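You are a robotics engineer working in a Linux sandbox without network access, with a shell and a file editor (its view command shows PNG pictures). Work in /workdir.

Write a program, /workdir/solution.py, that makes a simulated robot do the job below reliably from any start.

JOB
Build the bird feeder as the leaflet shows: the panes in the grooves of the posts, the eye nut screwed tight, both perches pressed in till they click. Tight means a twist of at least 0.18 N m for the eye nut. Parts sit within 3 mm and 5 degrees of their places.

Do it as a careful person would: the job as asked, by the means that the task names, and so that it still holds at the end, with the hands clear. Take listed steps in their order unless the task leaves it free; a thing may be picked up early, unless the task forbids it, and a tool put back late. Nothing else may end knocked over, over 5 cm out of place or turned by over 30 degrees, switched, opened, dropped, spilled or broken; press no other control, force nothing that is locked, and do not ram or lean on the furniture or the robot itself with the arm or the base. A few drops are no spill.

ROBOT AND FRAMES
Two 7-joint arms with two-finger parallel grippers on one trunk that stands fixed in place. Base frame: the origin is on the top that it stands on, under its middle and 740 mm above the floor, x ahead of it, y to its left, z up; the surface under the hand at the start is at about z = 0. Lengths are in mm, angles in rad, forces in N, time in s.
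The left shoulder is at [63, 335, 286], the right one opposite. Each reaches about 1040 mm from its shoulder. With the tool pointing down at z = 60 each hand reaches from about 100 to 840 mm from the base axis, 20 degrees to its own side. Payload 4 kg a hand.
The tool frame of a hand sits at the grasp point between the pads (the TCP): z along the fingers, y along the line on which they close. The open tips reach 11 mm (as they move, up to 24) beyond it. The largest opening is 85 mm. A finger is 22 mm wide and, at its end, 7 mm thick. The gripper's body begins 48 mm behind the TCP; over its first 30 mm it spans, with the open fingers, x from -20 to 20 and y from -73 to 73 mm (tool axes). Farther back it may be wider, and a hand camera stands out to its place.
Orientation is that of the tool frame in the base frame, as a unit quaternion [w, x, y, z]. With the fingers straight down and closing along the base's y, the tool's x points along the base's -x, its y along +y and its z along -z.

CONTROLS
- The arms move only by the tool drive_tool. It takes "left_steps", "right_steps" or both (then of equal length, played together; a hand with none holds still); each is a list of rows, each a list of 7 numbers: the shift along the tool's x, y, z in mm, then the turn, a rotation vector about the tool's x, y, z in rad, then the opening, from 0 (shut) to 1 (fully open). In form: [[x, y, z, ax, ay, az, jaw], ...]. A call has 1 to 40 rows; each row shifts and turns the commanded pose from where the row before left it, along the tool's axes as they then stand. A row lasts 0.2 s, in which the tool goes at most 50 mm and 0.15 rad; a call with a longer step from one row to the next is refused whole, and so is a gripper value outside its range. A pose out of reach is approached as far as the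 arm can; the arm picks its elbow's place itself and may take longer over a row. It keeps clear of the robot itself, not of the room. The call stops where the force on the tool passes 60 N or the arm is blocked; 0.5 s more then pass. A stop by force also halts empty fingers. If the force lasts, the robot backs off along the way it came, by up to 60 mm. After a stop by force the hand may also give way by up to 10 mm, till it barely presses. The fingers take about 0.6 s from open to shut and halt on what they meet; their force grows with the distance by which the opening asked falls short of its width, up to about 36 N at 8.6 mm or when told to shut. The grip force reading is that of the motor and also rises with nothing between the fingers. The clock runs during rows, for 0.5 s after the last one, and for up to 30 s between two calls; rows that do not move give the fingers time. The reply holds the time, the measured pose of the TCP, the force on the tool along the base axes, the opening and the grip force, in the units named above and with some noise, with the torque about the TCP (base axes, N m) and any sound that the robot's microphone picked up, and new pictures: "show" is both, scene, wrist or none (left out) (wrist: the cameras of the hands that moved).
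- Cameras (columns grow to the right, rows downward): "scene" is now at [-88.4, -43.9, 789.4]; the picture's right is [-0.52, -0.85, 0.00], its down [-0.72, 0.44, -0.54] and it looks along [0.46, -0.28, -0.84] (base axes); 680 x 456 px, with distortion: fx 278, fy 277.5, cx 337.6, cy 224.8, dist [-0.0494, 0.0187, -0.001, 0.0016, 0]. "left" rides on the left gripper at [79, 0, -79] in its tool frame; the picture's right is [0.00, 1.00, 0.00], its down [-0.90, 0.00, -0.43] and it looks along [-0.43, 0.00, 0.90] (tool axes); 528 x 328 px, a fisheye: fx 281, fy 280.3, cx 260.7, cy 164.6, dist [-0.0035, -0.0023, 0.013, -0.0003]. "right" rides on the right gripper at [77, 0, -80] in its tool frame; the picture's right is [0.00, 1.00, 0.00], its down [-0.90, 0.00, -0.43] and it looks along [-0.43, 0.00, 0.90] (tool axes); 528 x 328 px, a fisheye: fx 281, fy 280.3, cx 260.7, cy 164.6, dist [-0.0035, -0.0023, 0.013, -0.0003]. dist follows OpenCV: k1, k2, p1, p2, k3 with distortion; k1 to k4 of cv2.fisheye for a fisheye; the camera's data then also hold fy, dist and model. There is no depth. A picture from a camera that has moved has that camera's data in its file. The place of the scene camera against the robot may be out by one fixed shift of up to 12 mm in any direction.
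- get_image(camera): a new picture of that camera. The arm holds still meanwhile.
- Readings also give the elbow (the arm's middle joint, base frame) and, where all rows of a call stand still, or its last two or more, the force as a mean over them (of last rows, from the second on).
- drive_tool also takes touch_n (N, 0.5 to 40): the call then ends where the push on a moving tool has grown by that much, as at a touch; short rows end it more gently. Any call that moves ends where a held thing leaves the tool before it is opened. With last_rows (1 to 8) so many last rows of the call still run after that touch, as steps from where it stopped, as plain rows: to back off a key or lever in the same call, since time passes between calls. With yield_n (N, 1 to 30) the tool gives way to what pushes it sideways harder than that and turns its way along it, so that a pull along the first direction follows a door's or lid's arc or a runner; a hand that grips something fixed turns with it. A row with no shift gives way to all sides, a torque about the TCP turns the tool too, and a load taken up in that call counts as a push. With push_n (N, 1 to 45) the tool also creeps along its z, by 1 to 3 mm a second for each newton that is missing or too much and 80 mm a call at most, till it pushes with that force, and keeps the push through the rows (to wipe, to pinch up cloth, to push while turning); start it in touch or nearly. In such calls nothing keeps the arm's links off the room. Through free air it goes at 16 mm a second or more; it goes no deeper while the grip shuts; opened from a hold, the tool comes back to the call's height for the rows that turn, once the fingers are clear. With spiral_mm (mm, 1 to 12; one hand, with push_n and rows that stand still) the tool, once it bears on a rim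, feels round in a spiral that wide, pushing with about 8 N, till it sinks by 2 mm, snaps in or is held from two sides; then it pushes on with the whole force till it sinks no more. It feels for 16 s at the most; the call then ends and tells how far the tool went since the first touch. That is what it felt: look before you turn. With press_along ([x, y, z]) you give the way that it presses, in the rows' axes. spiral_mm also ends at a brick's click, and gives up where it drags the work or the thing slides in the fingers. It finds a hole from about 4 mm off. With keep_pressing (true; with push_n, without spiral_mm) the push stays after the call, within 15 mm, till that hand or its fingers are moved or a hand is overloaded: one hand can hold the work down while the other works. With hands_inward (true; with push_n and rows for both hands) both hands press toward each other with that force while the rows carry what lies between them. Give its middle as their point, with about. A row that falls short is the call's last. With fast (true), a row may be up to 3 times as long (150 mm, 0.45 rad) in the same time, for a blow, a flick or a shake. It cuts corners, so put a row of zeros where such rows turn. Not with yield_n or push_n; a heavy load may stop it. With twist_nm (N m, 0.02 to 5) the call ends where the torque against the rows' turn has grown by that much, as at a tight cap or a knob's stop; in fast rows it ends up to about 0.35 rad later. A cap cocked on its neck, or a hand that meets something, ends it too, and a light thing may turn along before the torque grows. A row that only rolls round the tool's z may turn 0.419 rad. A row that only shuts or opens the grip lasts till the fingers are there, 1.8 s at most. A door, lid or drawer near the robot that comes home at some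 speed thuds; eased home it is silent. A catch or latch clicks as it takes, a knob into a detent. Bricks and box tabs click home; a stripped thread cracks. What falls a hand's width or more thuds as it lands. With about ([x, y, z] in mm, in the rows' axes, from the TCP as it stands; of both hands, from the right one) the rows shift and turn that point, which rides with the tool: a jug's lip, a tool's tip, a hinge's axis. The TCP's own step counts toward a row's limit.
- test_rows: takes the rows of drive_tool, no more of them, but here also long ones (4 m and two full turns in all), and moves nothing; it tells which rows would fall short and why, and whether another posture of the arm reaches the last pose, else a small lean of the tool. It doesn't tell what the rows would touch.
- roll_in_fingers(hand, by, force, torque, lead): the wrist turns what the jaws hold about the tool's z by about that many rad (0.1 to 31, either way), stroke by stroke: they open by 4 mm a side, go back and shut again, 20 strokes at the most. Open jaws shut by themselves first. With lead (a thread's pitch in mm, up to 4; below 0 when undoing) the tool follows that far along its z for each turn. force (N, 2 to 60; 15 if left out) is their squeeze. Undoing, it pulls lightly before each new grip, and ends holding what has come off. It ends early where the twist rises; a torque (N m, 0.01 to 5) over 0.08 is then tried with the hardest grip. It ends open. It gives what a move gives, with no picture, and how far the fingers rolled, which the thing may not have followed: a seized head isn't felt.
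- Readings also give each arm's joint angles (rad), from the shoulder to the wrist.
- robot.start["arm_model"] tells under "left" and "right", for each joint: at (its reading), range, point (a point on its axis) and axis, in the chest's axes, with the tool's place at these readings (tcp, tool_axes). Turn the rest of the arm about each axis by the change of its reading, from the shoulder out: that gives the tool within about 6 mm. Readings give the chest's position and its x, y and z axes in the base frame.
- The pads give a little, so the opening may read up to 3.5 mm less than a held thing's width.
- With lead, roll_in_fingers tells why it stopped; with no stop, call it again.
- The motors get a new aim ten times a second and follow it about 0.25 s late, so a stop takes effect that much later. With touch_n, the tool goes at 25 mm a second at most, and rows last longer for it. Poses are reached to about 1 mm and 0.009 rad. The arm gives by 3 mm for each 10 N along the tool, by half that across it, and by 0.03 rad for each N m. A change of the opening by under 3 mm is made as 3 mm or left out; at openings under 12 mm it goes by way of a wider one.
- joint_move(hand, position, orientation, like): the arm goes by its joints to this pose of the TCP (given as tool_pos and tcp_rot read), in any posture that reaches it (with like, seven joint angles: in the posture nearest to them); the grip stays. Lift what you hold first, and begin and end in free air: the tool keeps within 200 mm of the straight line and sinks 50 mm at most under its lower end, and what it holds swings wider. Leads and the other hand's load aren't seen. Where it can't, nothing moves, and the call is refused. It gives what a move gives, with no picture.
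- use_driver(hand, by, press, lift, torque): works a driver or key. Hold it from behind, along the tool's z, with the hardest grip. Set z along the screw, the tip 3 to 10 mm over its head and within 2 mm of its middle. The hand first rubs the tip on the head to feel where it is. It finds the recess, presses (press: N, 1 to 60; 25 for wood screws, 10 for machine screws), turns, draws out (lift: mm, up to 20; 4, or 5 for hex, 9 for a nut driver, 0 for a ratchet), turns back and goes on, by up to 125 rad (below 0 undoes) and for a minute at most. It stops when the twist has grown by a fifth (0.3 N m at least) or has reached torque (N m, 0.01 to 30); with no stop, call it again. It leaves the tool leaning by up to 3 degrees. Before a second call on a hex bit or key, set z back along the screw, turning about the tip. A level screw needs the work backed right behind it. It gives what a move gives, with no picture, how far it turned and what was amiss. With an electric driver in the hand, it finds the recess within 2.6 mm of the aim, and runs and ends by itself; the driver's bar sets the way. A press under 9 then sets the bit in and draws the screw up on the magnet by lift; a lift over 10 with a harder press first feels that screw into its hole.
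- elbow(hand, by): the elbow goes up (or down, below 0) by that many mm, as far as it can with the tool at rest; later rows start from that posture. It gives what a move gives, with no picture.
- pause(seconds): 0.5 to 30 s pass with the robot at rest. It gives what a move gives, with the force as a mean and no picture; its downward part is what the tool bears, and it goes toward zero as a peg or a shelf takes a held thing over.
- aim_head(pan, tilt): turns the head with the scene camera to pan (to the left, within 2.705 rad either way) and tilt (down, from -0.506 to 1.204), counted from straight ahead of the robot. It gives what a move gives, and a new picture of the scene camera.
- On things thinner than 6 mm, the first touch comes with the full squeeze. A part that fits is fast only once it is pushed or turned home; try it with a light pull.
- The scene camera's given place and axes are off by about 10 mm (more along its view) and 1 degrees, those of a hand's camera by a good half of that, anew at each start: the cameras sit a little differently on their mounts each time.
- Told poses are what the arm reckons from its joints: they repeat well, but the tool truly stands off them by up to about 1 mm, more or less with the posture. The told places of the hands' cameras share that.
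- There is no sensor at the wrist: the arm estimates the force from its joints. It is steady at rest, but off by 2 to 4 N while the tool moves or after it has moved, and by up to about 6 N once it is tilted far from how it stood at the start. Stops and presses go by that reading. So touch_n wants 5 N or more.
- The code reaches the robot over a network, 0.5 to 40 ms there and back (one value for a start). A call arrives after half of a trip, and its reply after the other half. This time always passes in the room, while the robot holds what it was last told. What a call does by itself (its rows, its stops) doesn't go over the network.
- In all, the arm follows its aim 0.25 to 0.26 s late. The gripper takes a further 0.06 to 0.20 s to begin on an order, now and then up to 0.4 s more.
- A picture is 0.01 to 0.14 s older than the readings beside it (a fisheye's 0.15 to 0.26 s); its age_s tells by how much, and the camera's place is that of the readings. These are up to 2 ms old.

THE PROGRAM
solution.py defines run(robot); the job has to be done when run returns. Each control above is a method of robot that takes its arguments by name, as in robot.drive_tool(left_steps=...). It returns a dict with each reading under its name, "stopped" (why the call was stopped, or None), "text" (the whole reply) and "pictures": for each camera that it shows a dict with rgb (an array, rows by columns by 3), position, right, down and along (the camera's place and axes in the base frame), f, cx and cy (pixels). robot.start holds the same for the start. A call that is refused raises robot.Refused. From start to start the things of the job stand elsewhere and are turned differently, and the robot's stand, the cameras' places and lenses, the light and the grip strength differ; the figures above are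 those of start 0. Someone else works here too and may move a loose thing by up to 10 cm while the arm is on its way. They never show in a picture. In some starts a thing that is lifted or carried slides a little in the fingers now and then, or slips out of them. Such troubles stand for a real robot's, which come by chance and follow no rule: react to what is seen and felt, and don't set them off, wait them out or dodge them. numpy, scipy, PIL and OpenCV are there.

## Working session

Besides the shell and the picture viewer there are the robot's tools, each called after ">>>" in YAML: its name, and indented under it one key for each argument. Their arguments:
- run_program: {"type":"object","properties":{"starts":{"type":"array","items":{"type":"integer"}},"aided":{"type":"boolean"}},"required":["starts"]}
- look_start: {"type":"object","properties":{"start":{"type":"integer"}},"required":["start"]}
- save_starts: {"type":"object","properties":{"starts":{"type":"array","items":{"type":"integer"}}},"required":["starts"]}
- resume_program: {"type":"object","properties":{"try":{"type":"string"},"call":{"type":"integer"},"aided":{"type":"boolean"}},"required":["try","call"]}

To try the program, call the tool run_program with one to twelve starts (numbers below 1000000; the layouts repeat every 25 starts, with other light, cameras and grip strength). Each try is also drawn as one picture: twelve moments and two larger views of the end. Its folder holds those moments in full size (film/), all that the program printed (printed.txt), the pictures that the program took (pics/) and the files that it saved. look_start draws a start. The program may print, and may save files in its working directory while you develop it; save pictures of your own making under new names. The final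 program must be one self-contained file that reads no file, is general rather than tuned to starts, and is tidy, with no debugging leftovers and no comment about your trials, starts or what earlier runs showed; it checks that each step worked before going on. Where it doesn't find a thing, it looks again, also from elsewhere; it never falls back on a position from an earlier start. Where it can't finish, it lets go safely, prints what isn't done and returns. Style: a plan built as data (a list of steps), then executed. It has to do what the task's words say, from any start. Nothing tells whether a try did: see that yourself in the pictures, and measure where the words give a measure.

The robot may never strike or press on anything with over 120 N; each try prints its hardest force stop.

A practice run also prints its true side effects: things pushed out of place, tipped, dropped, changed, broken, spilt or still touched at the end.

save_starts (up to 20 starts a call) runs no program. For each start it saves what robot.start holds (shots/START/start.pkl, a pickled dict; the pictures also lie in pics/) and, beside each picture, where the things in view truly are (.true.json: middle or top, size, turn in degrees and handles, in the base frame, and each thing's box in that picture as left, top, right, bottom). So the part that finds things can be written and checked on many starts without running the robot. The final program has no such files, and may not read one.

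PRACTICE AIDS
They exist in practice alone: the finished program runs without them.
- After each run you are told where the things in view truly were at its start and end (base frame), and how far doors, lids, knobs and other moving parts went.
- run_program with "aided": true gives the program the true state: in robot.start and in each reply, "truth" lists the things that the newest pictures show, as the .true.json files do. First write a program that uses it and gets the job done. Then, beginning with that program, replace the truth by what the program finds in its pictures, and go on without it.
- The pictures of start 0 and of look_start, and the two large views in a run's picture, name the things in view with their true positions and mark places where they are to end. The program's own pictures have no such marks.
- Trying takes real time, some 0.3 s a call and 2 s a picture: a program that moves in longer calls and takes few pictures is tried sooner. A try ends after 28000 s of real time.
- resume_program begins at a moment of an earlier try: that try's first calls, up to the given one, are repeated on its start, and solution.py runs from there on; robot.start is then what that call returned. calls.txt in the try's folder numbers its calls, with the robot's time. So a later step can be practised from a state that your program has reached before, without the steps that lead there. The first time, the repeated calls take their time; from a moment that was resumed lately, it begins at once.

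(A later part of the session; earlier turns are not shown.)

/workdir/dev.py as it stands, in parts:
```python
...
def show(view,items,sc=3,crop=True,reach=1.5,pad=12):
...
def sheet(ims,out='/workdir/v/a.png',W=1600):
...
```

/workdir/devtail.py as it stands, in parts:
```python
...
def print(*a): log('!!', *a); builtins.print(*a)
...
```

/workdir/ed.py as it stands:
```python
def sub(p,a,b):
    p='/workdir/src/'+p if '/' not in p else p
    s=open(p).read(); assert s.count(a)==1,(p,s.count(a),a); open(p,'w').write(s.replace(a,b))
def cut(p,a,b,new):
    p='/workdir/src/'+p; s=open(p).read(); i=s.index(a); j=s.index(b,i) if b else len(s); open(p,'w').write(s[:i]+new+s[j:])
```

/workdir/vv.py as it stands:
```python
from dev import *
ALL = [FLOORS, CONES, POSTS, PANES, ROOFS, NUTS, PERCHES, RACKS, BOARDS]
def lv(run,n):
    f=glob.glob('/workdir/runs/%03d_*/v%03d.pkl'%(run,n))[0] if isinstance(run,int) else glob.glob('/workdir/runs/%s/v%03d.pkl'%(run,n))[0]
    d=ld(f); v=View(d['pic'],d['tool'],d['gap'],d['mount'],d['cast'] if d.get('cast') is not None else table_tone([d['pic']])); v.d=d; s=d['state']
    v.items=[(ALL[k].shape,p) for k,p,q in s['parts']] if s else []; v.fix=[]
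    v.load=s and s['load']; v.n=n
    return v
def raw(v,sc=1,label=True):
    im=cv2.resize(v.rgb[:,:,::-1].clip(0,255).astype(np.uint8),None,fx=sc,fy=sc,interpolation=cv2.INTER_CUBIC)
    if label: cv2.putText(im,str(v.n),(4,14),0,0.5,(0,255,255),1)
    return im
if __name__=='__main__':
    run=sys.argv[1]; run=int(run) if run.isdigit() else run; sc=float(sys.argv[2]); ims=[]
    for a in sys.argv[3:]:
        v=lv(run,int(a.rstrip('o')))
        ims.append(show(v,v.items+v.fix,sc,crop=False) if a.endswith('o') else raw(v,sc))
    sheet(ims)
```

```bash
cd /workdir
python3 vv.py 015_start8 1.5 76o 77o 78o 82o 2>&1 | tail -3; grep -n -B6 -A3 '!!' runs/015_start6/log.txt | cut -c1-170 | head -90
```

```text
66-   entered False 8.65 [ 1.   1.  -0.4]
67-   lowered 0.15 [ 1.4  0.3 -0.3]
68-   seen floor v[30] 0.94 moved [-0.12 -0.49 -0.35] [ 0.1  0.1 -0.2] -> [ 515.67 -220.93   -0.46] [0.1 0.2 7.2]
69-   side 31 0.91 [0.03 0.08 0.35]
70-   seen post v[30, 31] 0.92 moved [ 0.42 -0.1   0.75] [ -0.2  -0.1 -90. ] -> [ 567.15 -260.34    2.09] [-0.  -0.   7.2]
71-   inspected True [  0.42  -0.1    0.75  -0.22  -0.07 -89.57]
72:!! set post 3 in its socket: the post does not seem to sit as it should
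73-   seen floor v[32, 33, 34] 0.91 moved [-0.18  0.09  0.39] [ 0.  0. -0.] -> [ 515.48 -220.86   -0.06] [0.1 0.2 7.2]
74-   seen post v[32, 33, 34] 0.95 moved [-0.1  -0.21  0.17] [-0.1 -0.1 89.8] -> [ 567.08 -260.56    2.26] [-0.1 -0.  97. ]
75-STEP 7 set post 4 in its socket after call 105 t 228.9 cpu 26
--
106-   seen pane v[45, 46] 0.86 moved [ 0.06 -0.55 -0.28] [-0.4 -0.1 -0.1] -> [ 509.46 -175.19   29.85] [  -0.5   -0.2 -172.9]
107-   inspected True [ 0.06 -0.55 -0.28 -0.44 -0.07 -0.11]
108-   leans [[0.1, 0.1], [0.1, 0.0], [-0.2, 0.4], [0.3, 0.0]]
109-STEP 9 slide pane 2 into its grooves after call 149 t 310.1 cpu 30
110-   grip 3.81 [ 424.12 -420.98  116.33] [176.8  -0.6 -92.1] [ 558.55 -193.93  139.96] [-179.8   -0.1   97.2] 0
111-   seen pane v[47] 0.51 moved [ 1.64 -1.52  0.04] [-0.5 -0.6  1.6] -> [ 420.35 -398.39    6.2 ] [ 2.7 -0.1 89.5]
112:!! slide pane 2 into its grooves: the pane is not where it was seen
113-   seen board with the rack v[48, 49, 50] 0.91 moved [0.18 0.1  0.24] [ 0. -0.  0.] -> [ 516.9  -465.6     0.03] [ 0.   0.1 -2.1]
114-   seen pane v[48, 49, 50] 0.73 moved [ 0.24 -0.98 -0.82] [-0.5  0.5 -0. ] -> [ 414.98 -523.48    8.08] [ 2.5 -0.2 88.1]
115-   seen pane v[48, 49, 50] 0.75 moved [ -50.   -223.85   86.26] [52.5 -0.1 11.4] -> [ 645.15 -457.35   80.51] [55.5 -4.9 97.5]
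116-   seen pane v[51, 52, 53] 0.24 moved [ 8.25  0.74 -4.16] [-1.8 -4.8 -0.3] -> [ 640.24 -449.56   79.47] [54.1 -7.3 93.4]
117:!! slide pane 2 into its grooves: the pane is not where it seemed to be
118-   seen board with the rack v[54, 55, 56] 0.95 moved [-0.06 -0.36 -0.07] [-0. -0. -0.] -> [ 516.82 -465.95   -0.04] [ 0.   0.  -2.1]
119-   seen pane v[54, 55, 56] 0.84 moved [ 0.15 -0.87  0.12] [-0.5  0.  -0.1] -> [ 514.26 -528.02    5.6 ] [ 3.   0.3 87.6]
120-   seen pane v[54, 55, 56] 0.76 moved [  79.06   56.85 -223.75] [-53.    0.1 -11.3] -> [ 419.32 -400.7     7.44] [ 2.6  0.5 88. ]
--
168-   leans [[0.2, 0.2], [-0.1, 0.7], [-0.1, -0.0], [0.3, 0.3]]
169-STEP 12 set the roof on after call 234 t 482.7 cpu 42
170-   grip 5.34 [475.13 119.83  80.15] [179.9   0.   -1.9] [ 515.75 -221.45  199.24] [179.9   0.1 -82.7] 0.0
171-   seen roof v[74] 0.94 moved [-0.41  0.12  0.54] [-0.1 -0.   0.1] -> [475.47 119.61   8.69] [ -0.   -0.1 178.1]
172-   gripped 34.0 [ 0.05 -0.12 -0.01]
173-   seen floor v[75] 0.00 moved [0. 0. 0.] [ 0.  0. -0.] -> [ 515.45 -221.11    0.24] [0.1 0.1 7.3]
174:!! set the roof on: the floor is not where it was
175-   seen floor: none
176-   seen floor: none
177-   seen board with the rack v[79, 80, 81] 0.01 moved [-3.16  4.21  0.32] [0.  0.  2.6] -> [ 513.82 -461.62    0.28] [0.  0.  0.4]
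--
180-   seen board with the rack: none
181-   seen board with the rack: none
182-   seen eye nut v[82, 83, 84] 0.00 moved [-3.29 -0.6   0.07] [-0.   0.1  0.7] -> [499.69 -18.52   7.97] [  0.1   0.1 -89.1]
183-   seen plain board v[82, 83, 84] 0.00 moved [ 6.6  -5.24 -0.35] [-0. -0.  3.] -> [539.84  71.9   -0.33] [0.  0.  1.2]
184-   seen perch v[82, 83, 84] 0.00 moved [-5.4  -2.73 -0.11] [ 0.  -0.2  3.8] -> [608.85 116.67  21.77] [-0.  -0.6 91.8]
185-   seen board with the rack: none
186:!! set the roof on: the board with the rack is not to be seen
187-   seen board with the rack: none
188-   seen board with the rack: none
189-   seen floor v[88, 89, 90] 0.00 moved [ 0.44 -9.01 -0.21] [-0.  -0.   2.3] -> [ 516.51 -228.82   -0.36] [-0.   0.   9.5]
190-   seen board with the rack v[88, 89, 90] 0.60 moved [-4.14  2.3  -0.13] [-0.  0.  2.] -> [ 512.78 -463.5    -0.16] [-0.   0.1 -0.2]
191-   seen floor: none
192-   seen floor: none
193-   seen floor v[91, 92, 93] 0.88 moved [ 0.24 -1.66  0.01] [ 0.1 -0.2  0.2] -> [ 515.4  -221.55   -0.14] [  -0.     0.1 -172.6]
194-   seen eye nut v[94, 95, 96] 0.76 moved [-200.82  180.25  206.5 ] [-116.4  -21.7   27.6] -> [679.63 179.47 214.75] [116.8 -10.4 117.7]
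195:!! set the roof on: the hand cannot get where it would see enough
196-   seen perch v[97, 98, 99] 0.00 moved [ 0.28 -0.4   0.05] [ 0.  -0.1 -1. ] -> [656.96 118.39  20.39] [-0.   0.2 87.1]
197-   seen plain board: none
198-   seen plain board: none
--
203-   seen board with the rack v[103, 104, 105] 0.00 moved [2.29 3.64 0.56] [ 0.  -0.   1.3] -> [ 515.08 -459.87    0.39] [-0.   0.1  1.2]
204-   seen floor v[103, 104, 105] 0.67 moved [-0.18  1.58  0.07] [-0.1  0.2 -0.3] -> [ 515.02 -220.01   -0.06] [-0.   0.1  7.1]
205-   seen board with the rack: none
206-   seen board with the rack: none
207-   seen board with the rack: none
208-   seen board with the rack: none
209:!! set the roof on: the board with the rack is not to be seen
210-   seen board with the rack: none
211-   seen board with the rack: none
212-   seen floor v[109, 110, 111] 0.00 moved [1.51 2.38 0.02] [ -0.   -0.  -10.5] -> [ 516.23 -217.46   -0.04] [-0.   0.1 -3.4]
213-   seen board with the rack: none
214-   seen plain board v[112, 113, 114] 0.00 moved [ 0.22  0.12 -0.18] [ 0.  0. -0.] -> [533.36  77.61  -0.14] [ 0.   0.  -1.8]
215-   seen board with the rack: none
216:!! set the roof on: the board with the rack is not to be seen
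217-   seen floor: none
218-   seen floor: none
219-   seen floor v[118, 119, 120] 0.79 moved [ 0.4  -1.83 -0.09] [ 0.1 -0.1  0.2] -> [ 515.64 -221.78   -0.16] [  -0.1    0.1 -172.7]
220-   seen board with the rack: none
221-   seen board with the rack: none
222-   seen board with the rack v[115, 116, 117] 0.41 moved [122.42 -52.61   0.15] [ -0.1  -0.  179.7] -> [ 635.06 -516.44   -0.14] [  0.   -0.  179.6]
223-   seen board with the rack: none
224:!! set the roof on: the board with the rack is not to be seen
225:!! GAVE UP at 12 set the roof on
```

View /workdir/v/a.png

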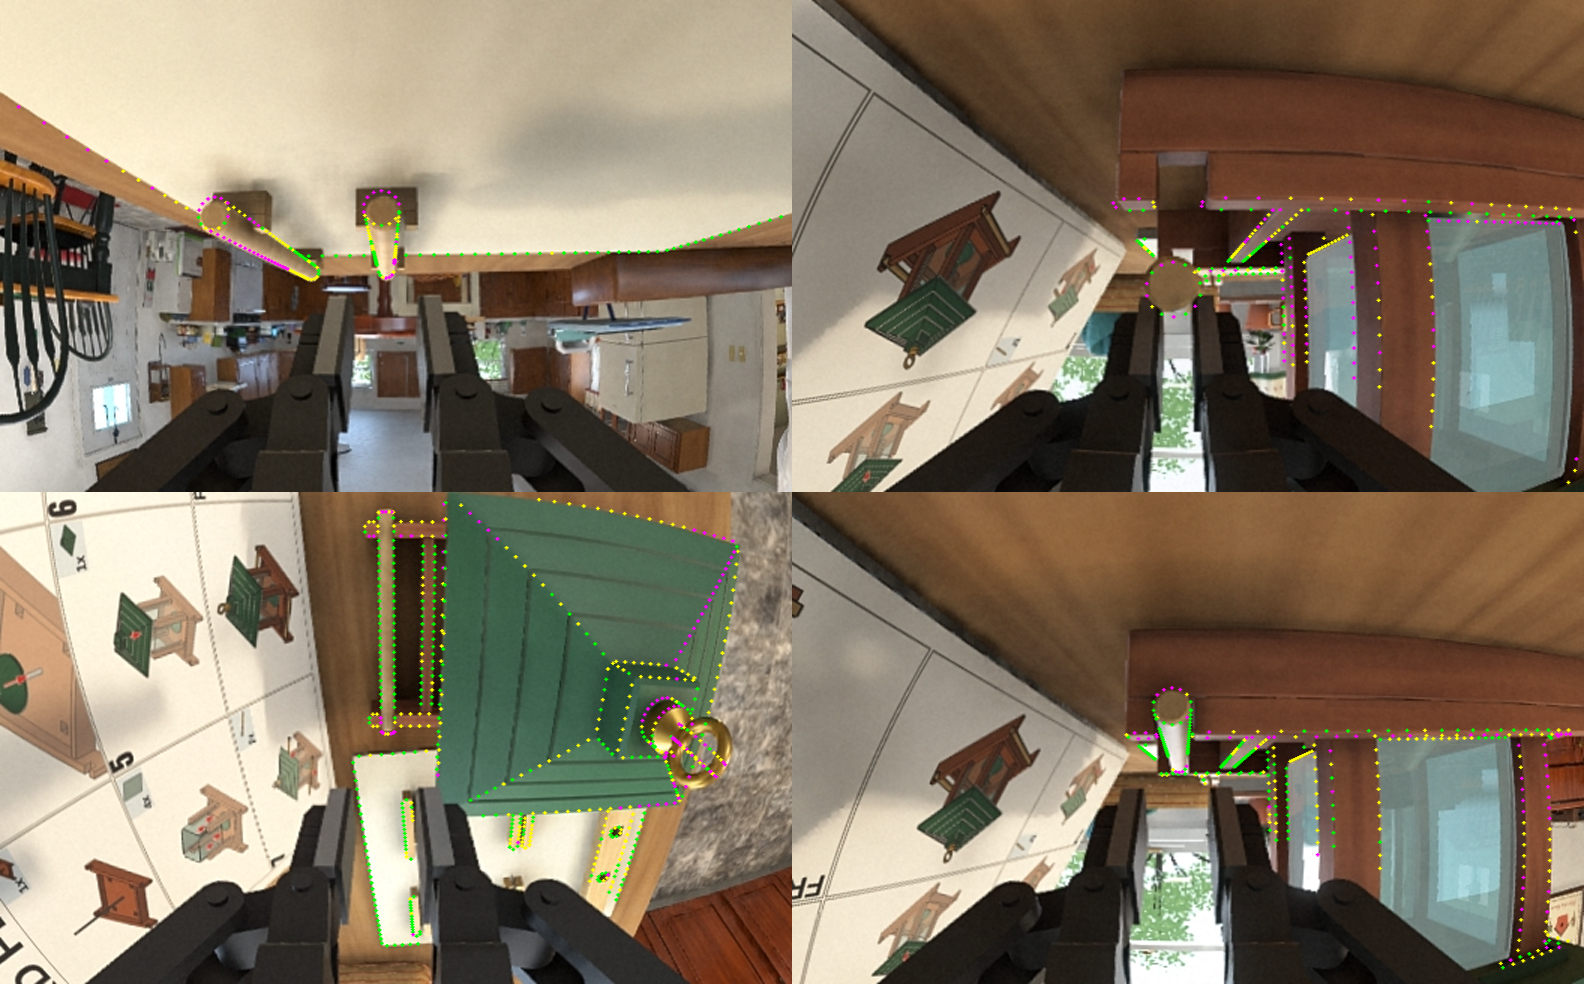

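```bash
cd /workdir; sed -n '121,168p' runs/015_start6/log.txt | grep -vE "side|leans|inspected|seen floor|entered|lowered" | cut -c1-150; grep -E "seen floor v\[(62|69|77|78)" runs/015_start8/log.txt; python3 - <<'E'
from vv import *
last=None
for n in range(8,92):
    v=lv('015_start6',n)
    for t in v.d['truth'] or []:
        if 'board' in t['name'] and t['centre'][1]<-300:
            k=(t['centre'],t['yaw'])
            if k!=last: print(n,v.d['call'],k); last=k
a=lv('015_start6',47); b=lv('015_start6',75); c=lv('015_start8',62); d=lv('015_start6',30)
sheet([show(a,a.items,1.5,crop=False),show(b,b.items,1.5,crop=False),show(c,c.items,1.5,crop=False),raw(d,1.5)])
E
```

```text
   grip 3.81 [ 423.58 -421.84  117.53] [177.4  -0.5 -92. ] [ 558.55 -193.93  139.96] [-179.8   -0.1   97.2] 0
   seen pane v[57] 0.62 moved [ 1.25 -0.27  0.07] [-0.4 -0.2 -0.3] -> [ 419.63 -399.47    7.48] [ 2.2  0.3 87.7]
   gripped 2.8 [-0.17 -0.05 -0.07]
   held pane v[58, 59] 0.75 moved [-0.19  0.23 -0.27] [-0.  -0.7 -0.1] -> [ 561.71 -215.02  147.1 ] [ -0.3  -0.6 -83.6] 12.9 12.8
   seen pane v[60, 61] 0.98 moved [-0.    1.43  0.18] [-0.4  0.   0. ] -> [ 562.31 -214.96   30.06] [ -0.5   0.1 -82.6]
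STEP 10 slide pane 3 into its grooves after call 193 t 410.5 cpu 38
   grip 3.92 [ 519.11 -549.59  115.58] [177.   -0.3 -92.4] [ 472.7  -248.8   140.05] [179.9   0.1 -82.7] 0
   seen pane v[62] 0.77 moved [ 1.54  2.09 -0.11] [-0.2 -0.   2. ] -> [ 512.23 -526.39    5.59] [ 2.8  0.2 89.6]
   gripped 3.2 [-0.11 -0.3  -0.07]
   held pane v[63, 64] 0.68 moved [-3.    0.12  2.41] [-0.1 -0.9  0. ] -> [ 470.13 -229.62  150.63] [-0.  -1.  97.2] 7.5 10.2
   held pane v[65, 66] 0.84 moved [0.63 0.01 0.29] [-0.1 -0.  -0.2] -> [ 469.95 -226.29  149.12] [-0.2 -0.3 96.9] 16.6 16.6
   seen pane v[67, 68] 0.78 moved [0.03 1.28 1.44] [-0.5 -0.   0.2] -> [ 468.53 -227.49   31.52] [-0.5 -0.1 97.5]
STEP 11 slide pane 4 into its grooves after call 215 t 449.2 cpu 40
   grip 3.74 [ 419.09 -546.1   117.87] [177.5   0.2 -91.9] [ 543.13 -264.56  139.97] [-179.9    0.     7.3] 0
   seen pane v[69] 0.67 moved [-2.96  0.62 -0.06] [ 0.5 -0.2  3.2] -> [ 414.26 -526.41    8.04] [ 3.  -0.6 91.2]
   gripped 3.2 [ 0.03  0.13 -0.53]
   held pane v[70, 71] 0.81 moved [ 0.61 -0.54  0.18] [-0.4  0.1 -0. ] -> [ 520.51 -266.45  147.48] [  -0.4    0.1 -172.7] 14.3 14.2
   seen pane v[72, 73] 1.00 moved [0.01 1.63 0.84] [-0.4 -0.   0. ] -> [ 521.55 -268.4    30.99] [  -0.5   -0.1 -172.6]
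   seen floor v[62] 1.00 moved [ 0.12 -0.15  0.03] [-0.  0.  0.] -> [ 509.83 -252.53    0.01] [ 0.   0.  -4.2]
   seen floor v[69] 0.79 moved [-0.49 -0.05  0.16] [ 0.   0.1 -0.1] -> [ 509.82 -252.82    0.26] [ 0.   0.1 -4.5]
   seen floor v[77] 0.81 moved [ 1.03 -0.05  0.  ] [-0.  -0.   0.1] -> [ 510.85 -252.95    0.26] [-0.   0.  -4.3]
   seen floor v[78] 0.83 moved [ 0.13 -1.02  0.51] [-0.1  0.  -0.1] -> [ 510.91 -253.98    0.77] [-0.1  0.1 -4.4]
8 20 ([518.0, -467.0, 13.0], 88.0)
69 217 ([517.0, -467.0, 13.0], 88.0)
76 246 ([513.0, -464.0, 13.0], 90.0)
```

View /workdir/v/a.png

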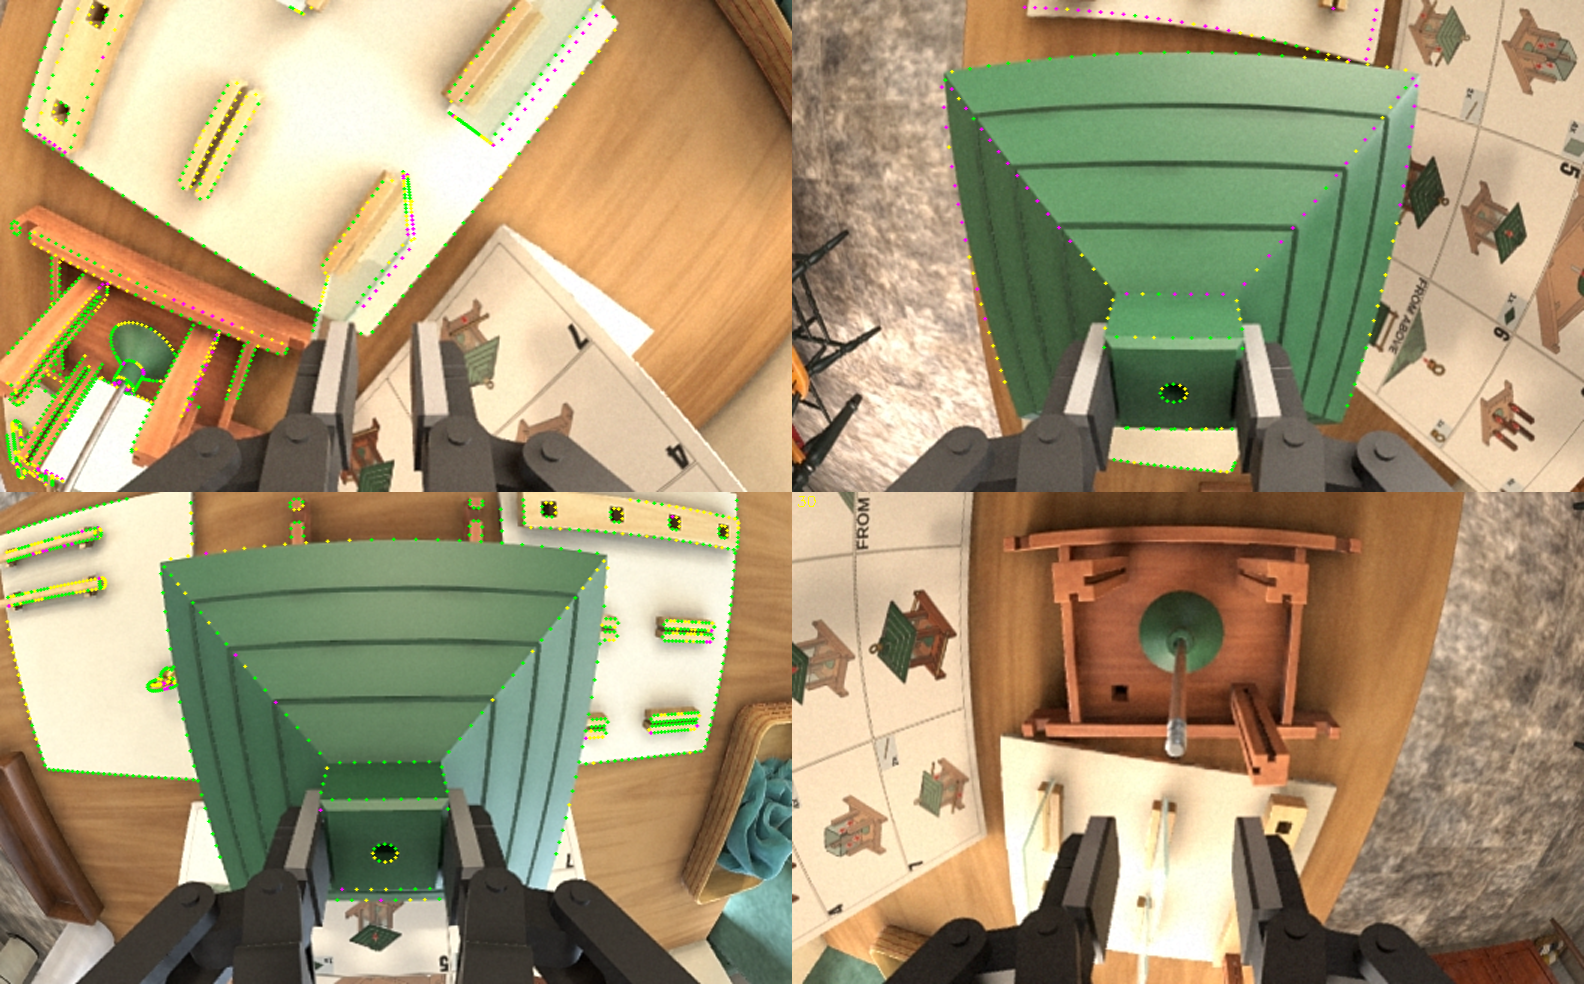

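```bash
cd /workdir; wc -l src/*.py; cat build.py
```

```text
  217 src/10_geometry.py
  184 src/20_parts.py
   91 src/25_kinds.py
  279 src/30_vision.py
  143 src/35_search.py
  124 src/40_arm.py
  165 src/50_bench.py
  202 src/55_looking.py
  227 src/60_handling.py
   84 src/70_steps.py
   38 src/72_nut.py
   42 src/80_plan.py
 1796 total
import sys,glob,pickle,re
# usage: build.py [last|- [statefile|- [extra.py]]]   |  build.py final
s=''.join(open(f).read() for f in sorted(glob.glob('/workdir/src/[1-8]*.py')))
a=sys.argv[1:]
if a[:1]!=['final']:
    s+=open('/workdir/devtail.py').read().replace('DEVSTATE',open('/workdir/devstate.py').read())
    s+='LAST = %s\n'%(a[0] if a and a[0]!='-' else None)
    st=None
    if len(a)>1 and a[1]!='-':
        st=pickle.load(open(a[1],'rb'))['state']; print('resume at call',st['calls']); st=pickle.dumps(st)
    s+='STATE = %r\n'%st
    for f in a[2:]: s+=open(f).read()
else:
    s=re.sub(r'(?m)^ *note\(.*\)\n','',s)
    assert 'note(' not in s
compile(s,'solution.py','exec')
open('/workdir/solution.py','w').write(s)
```

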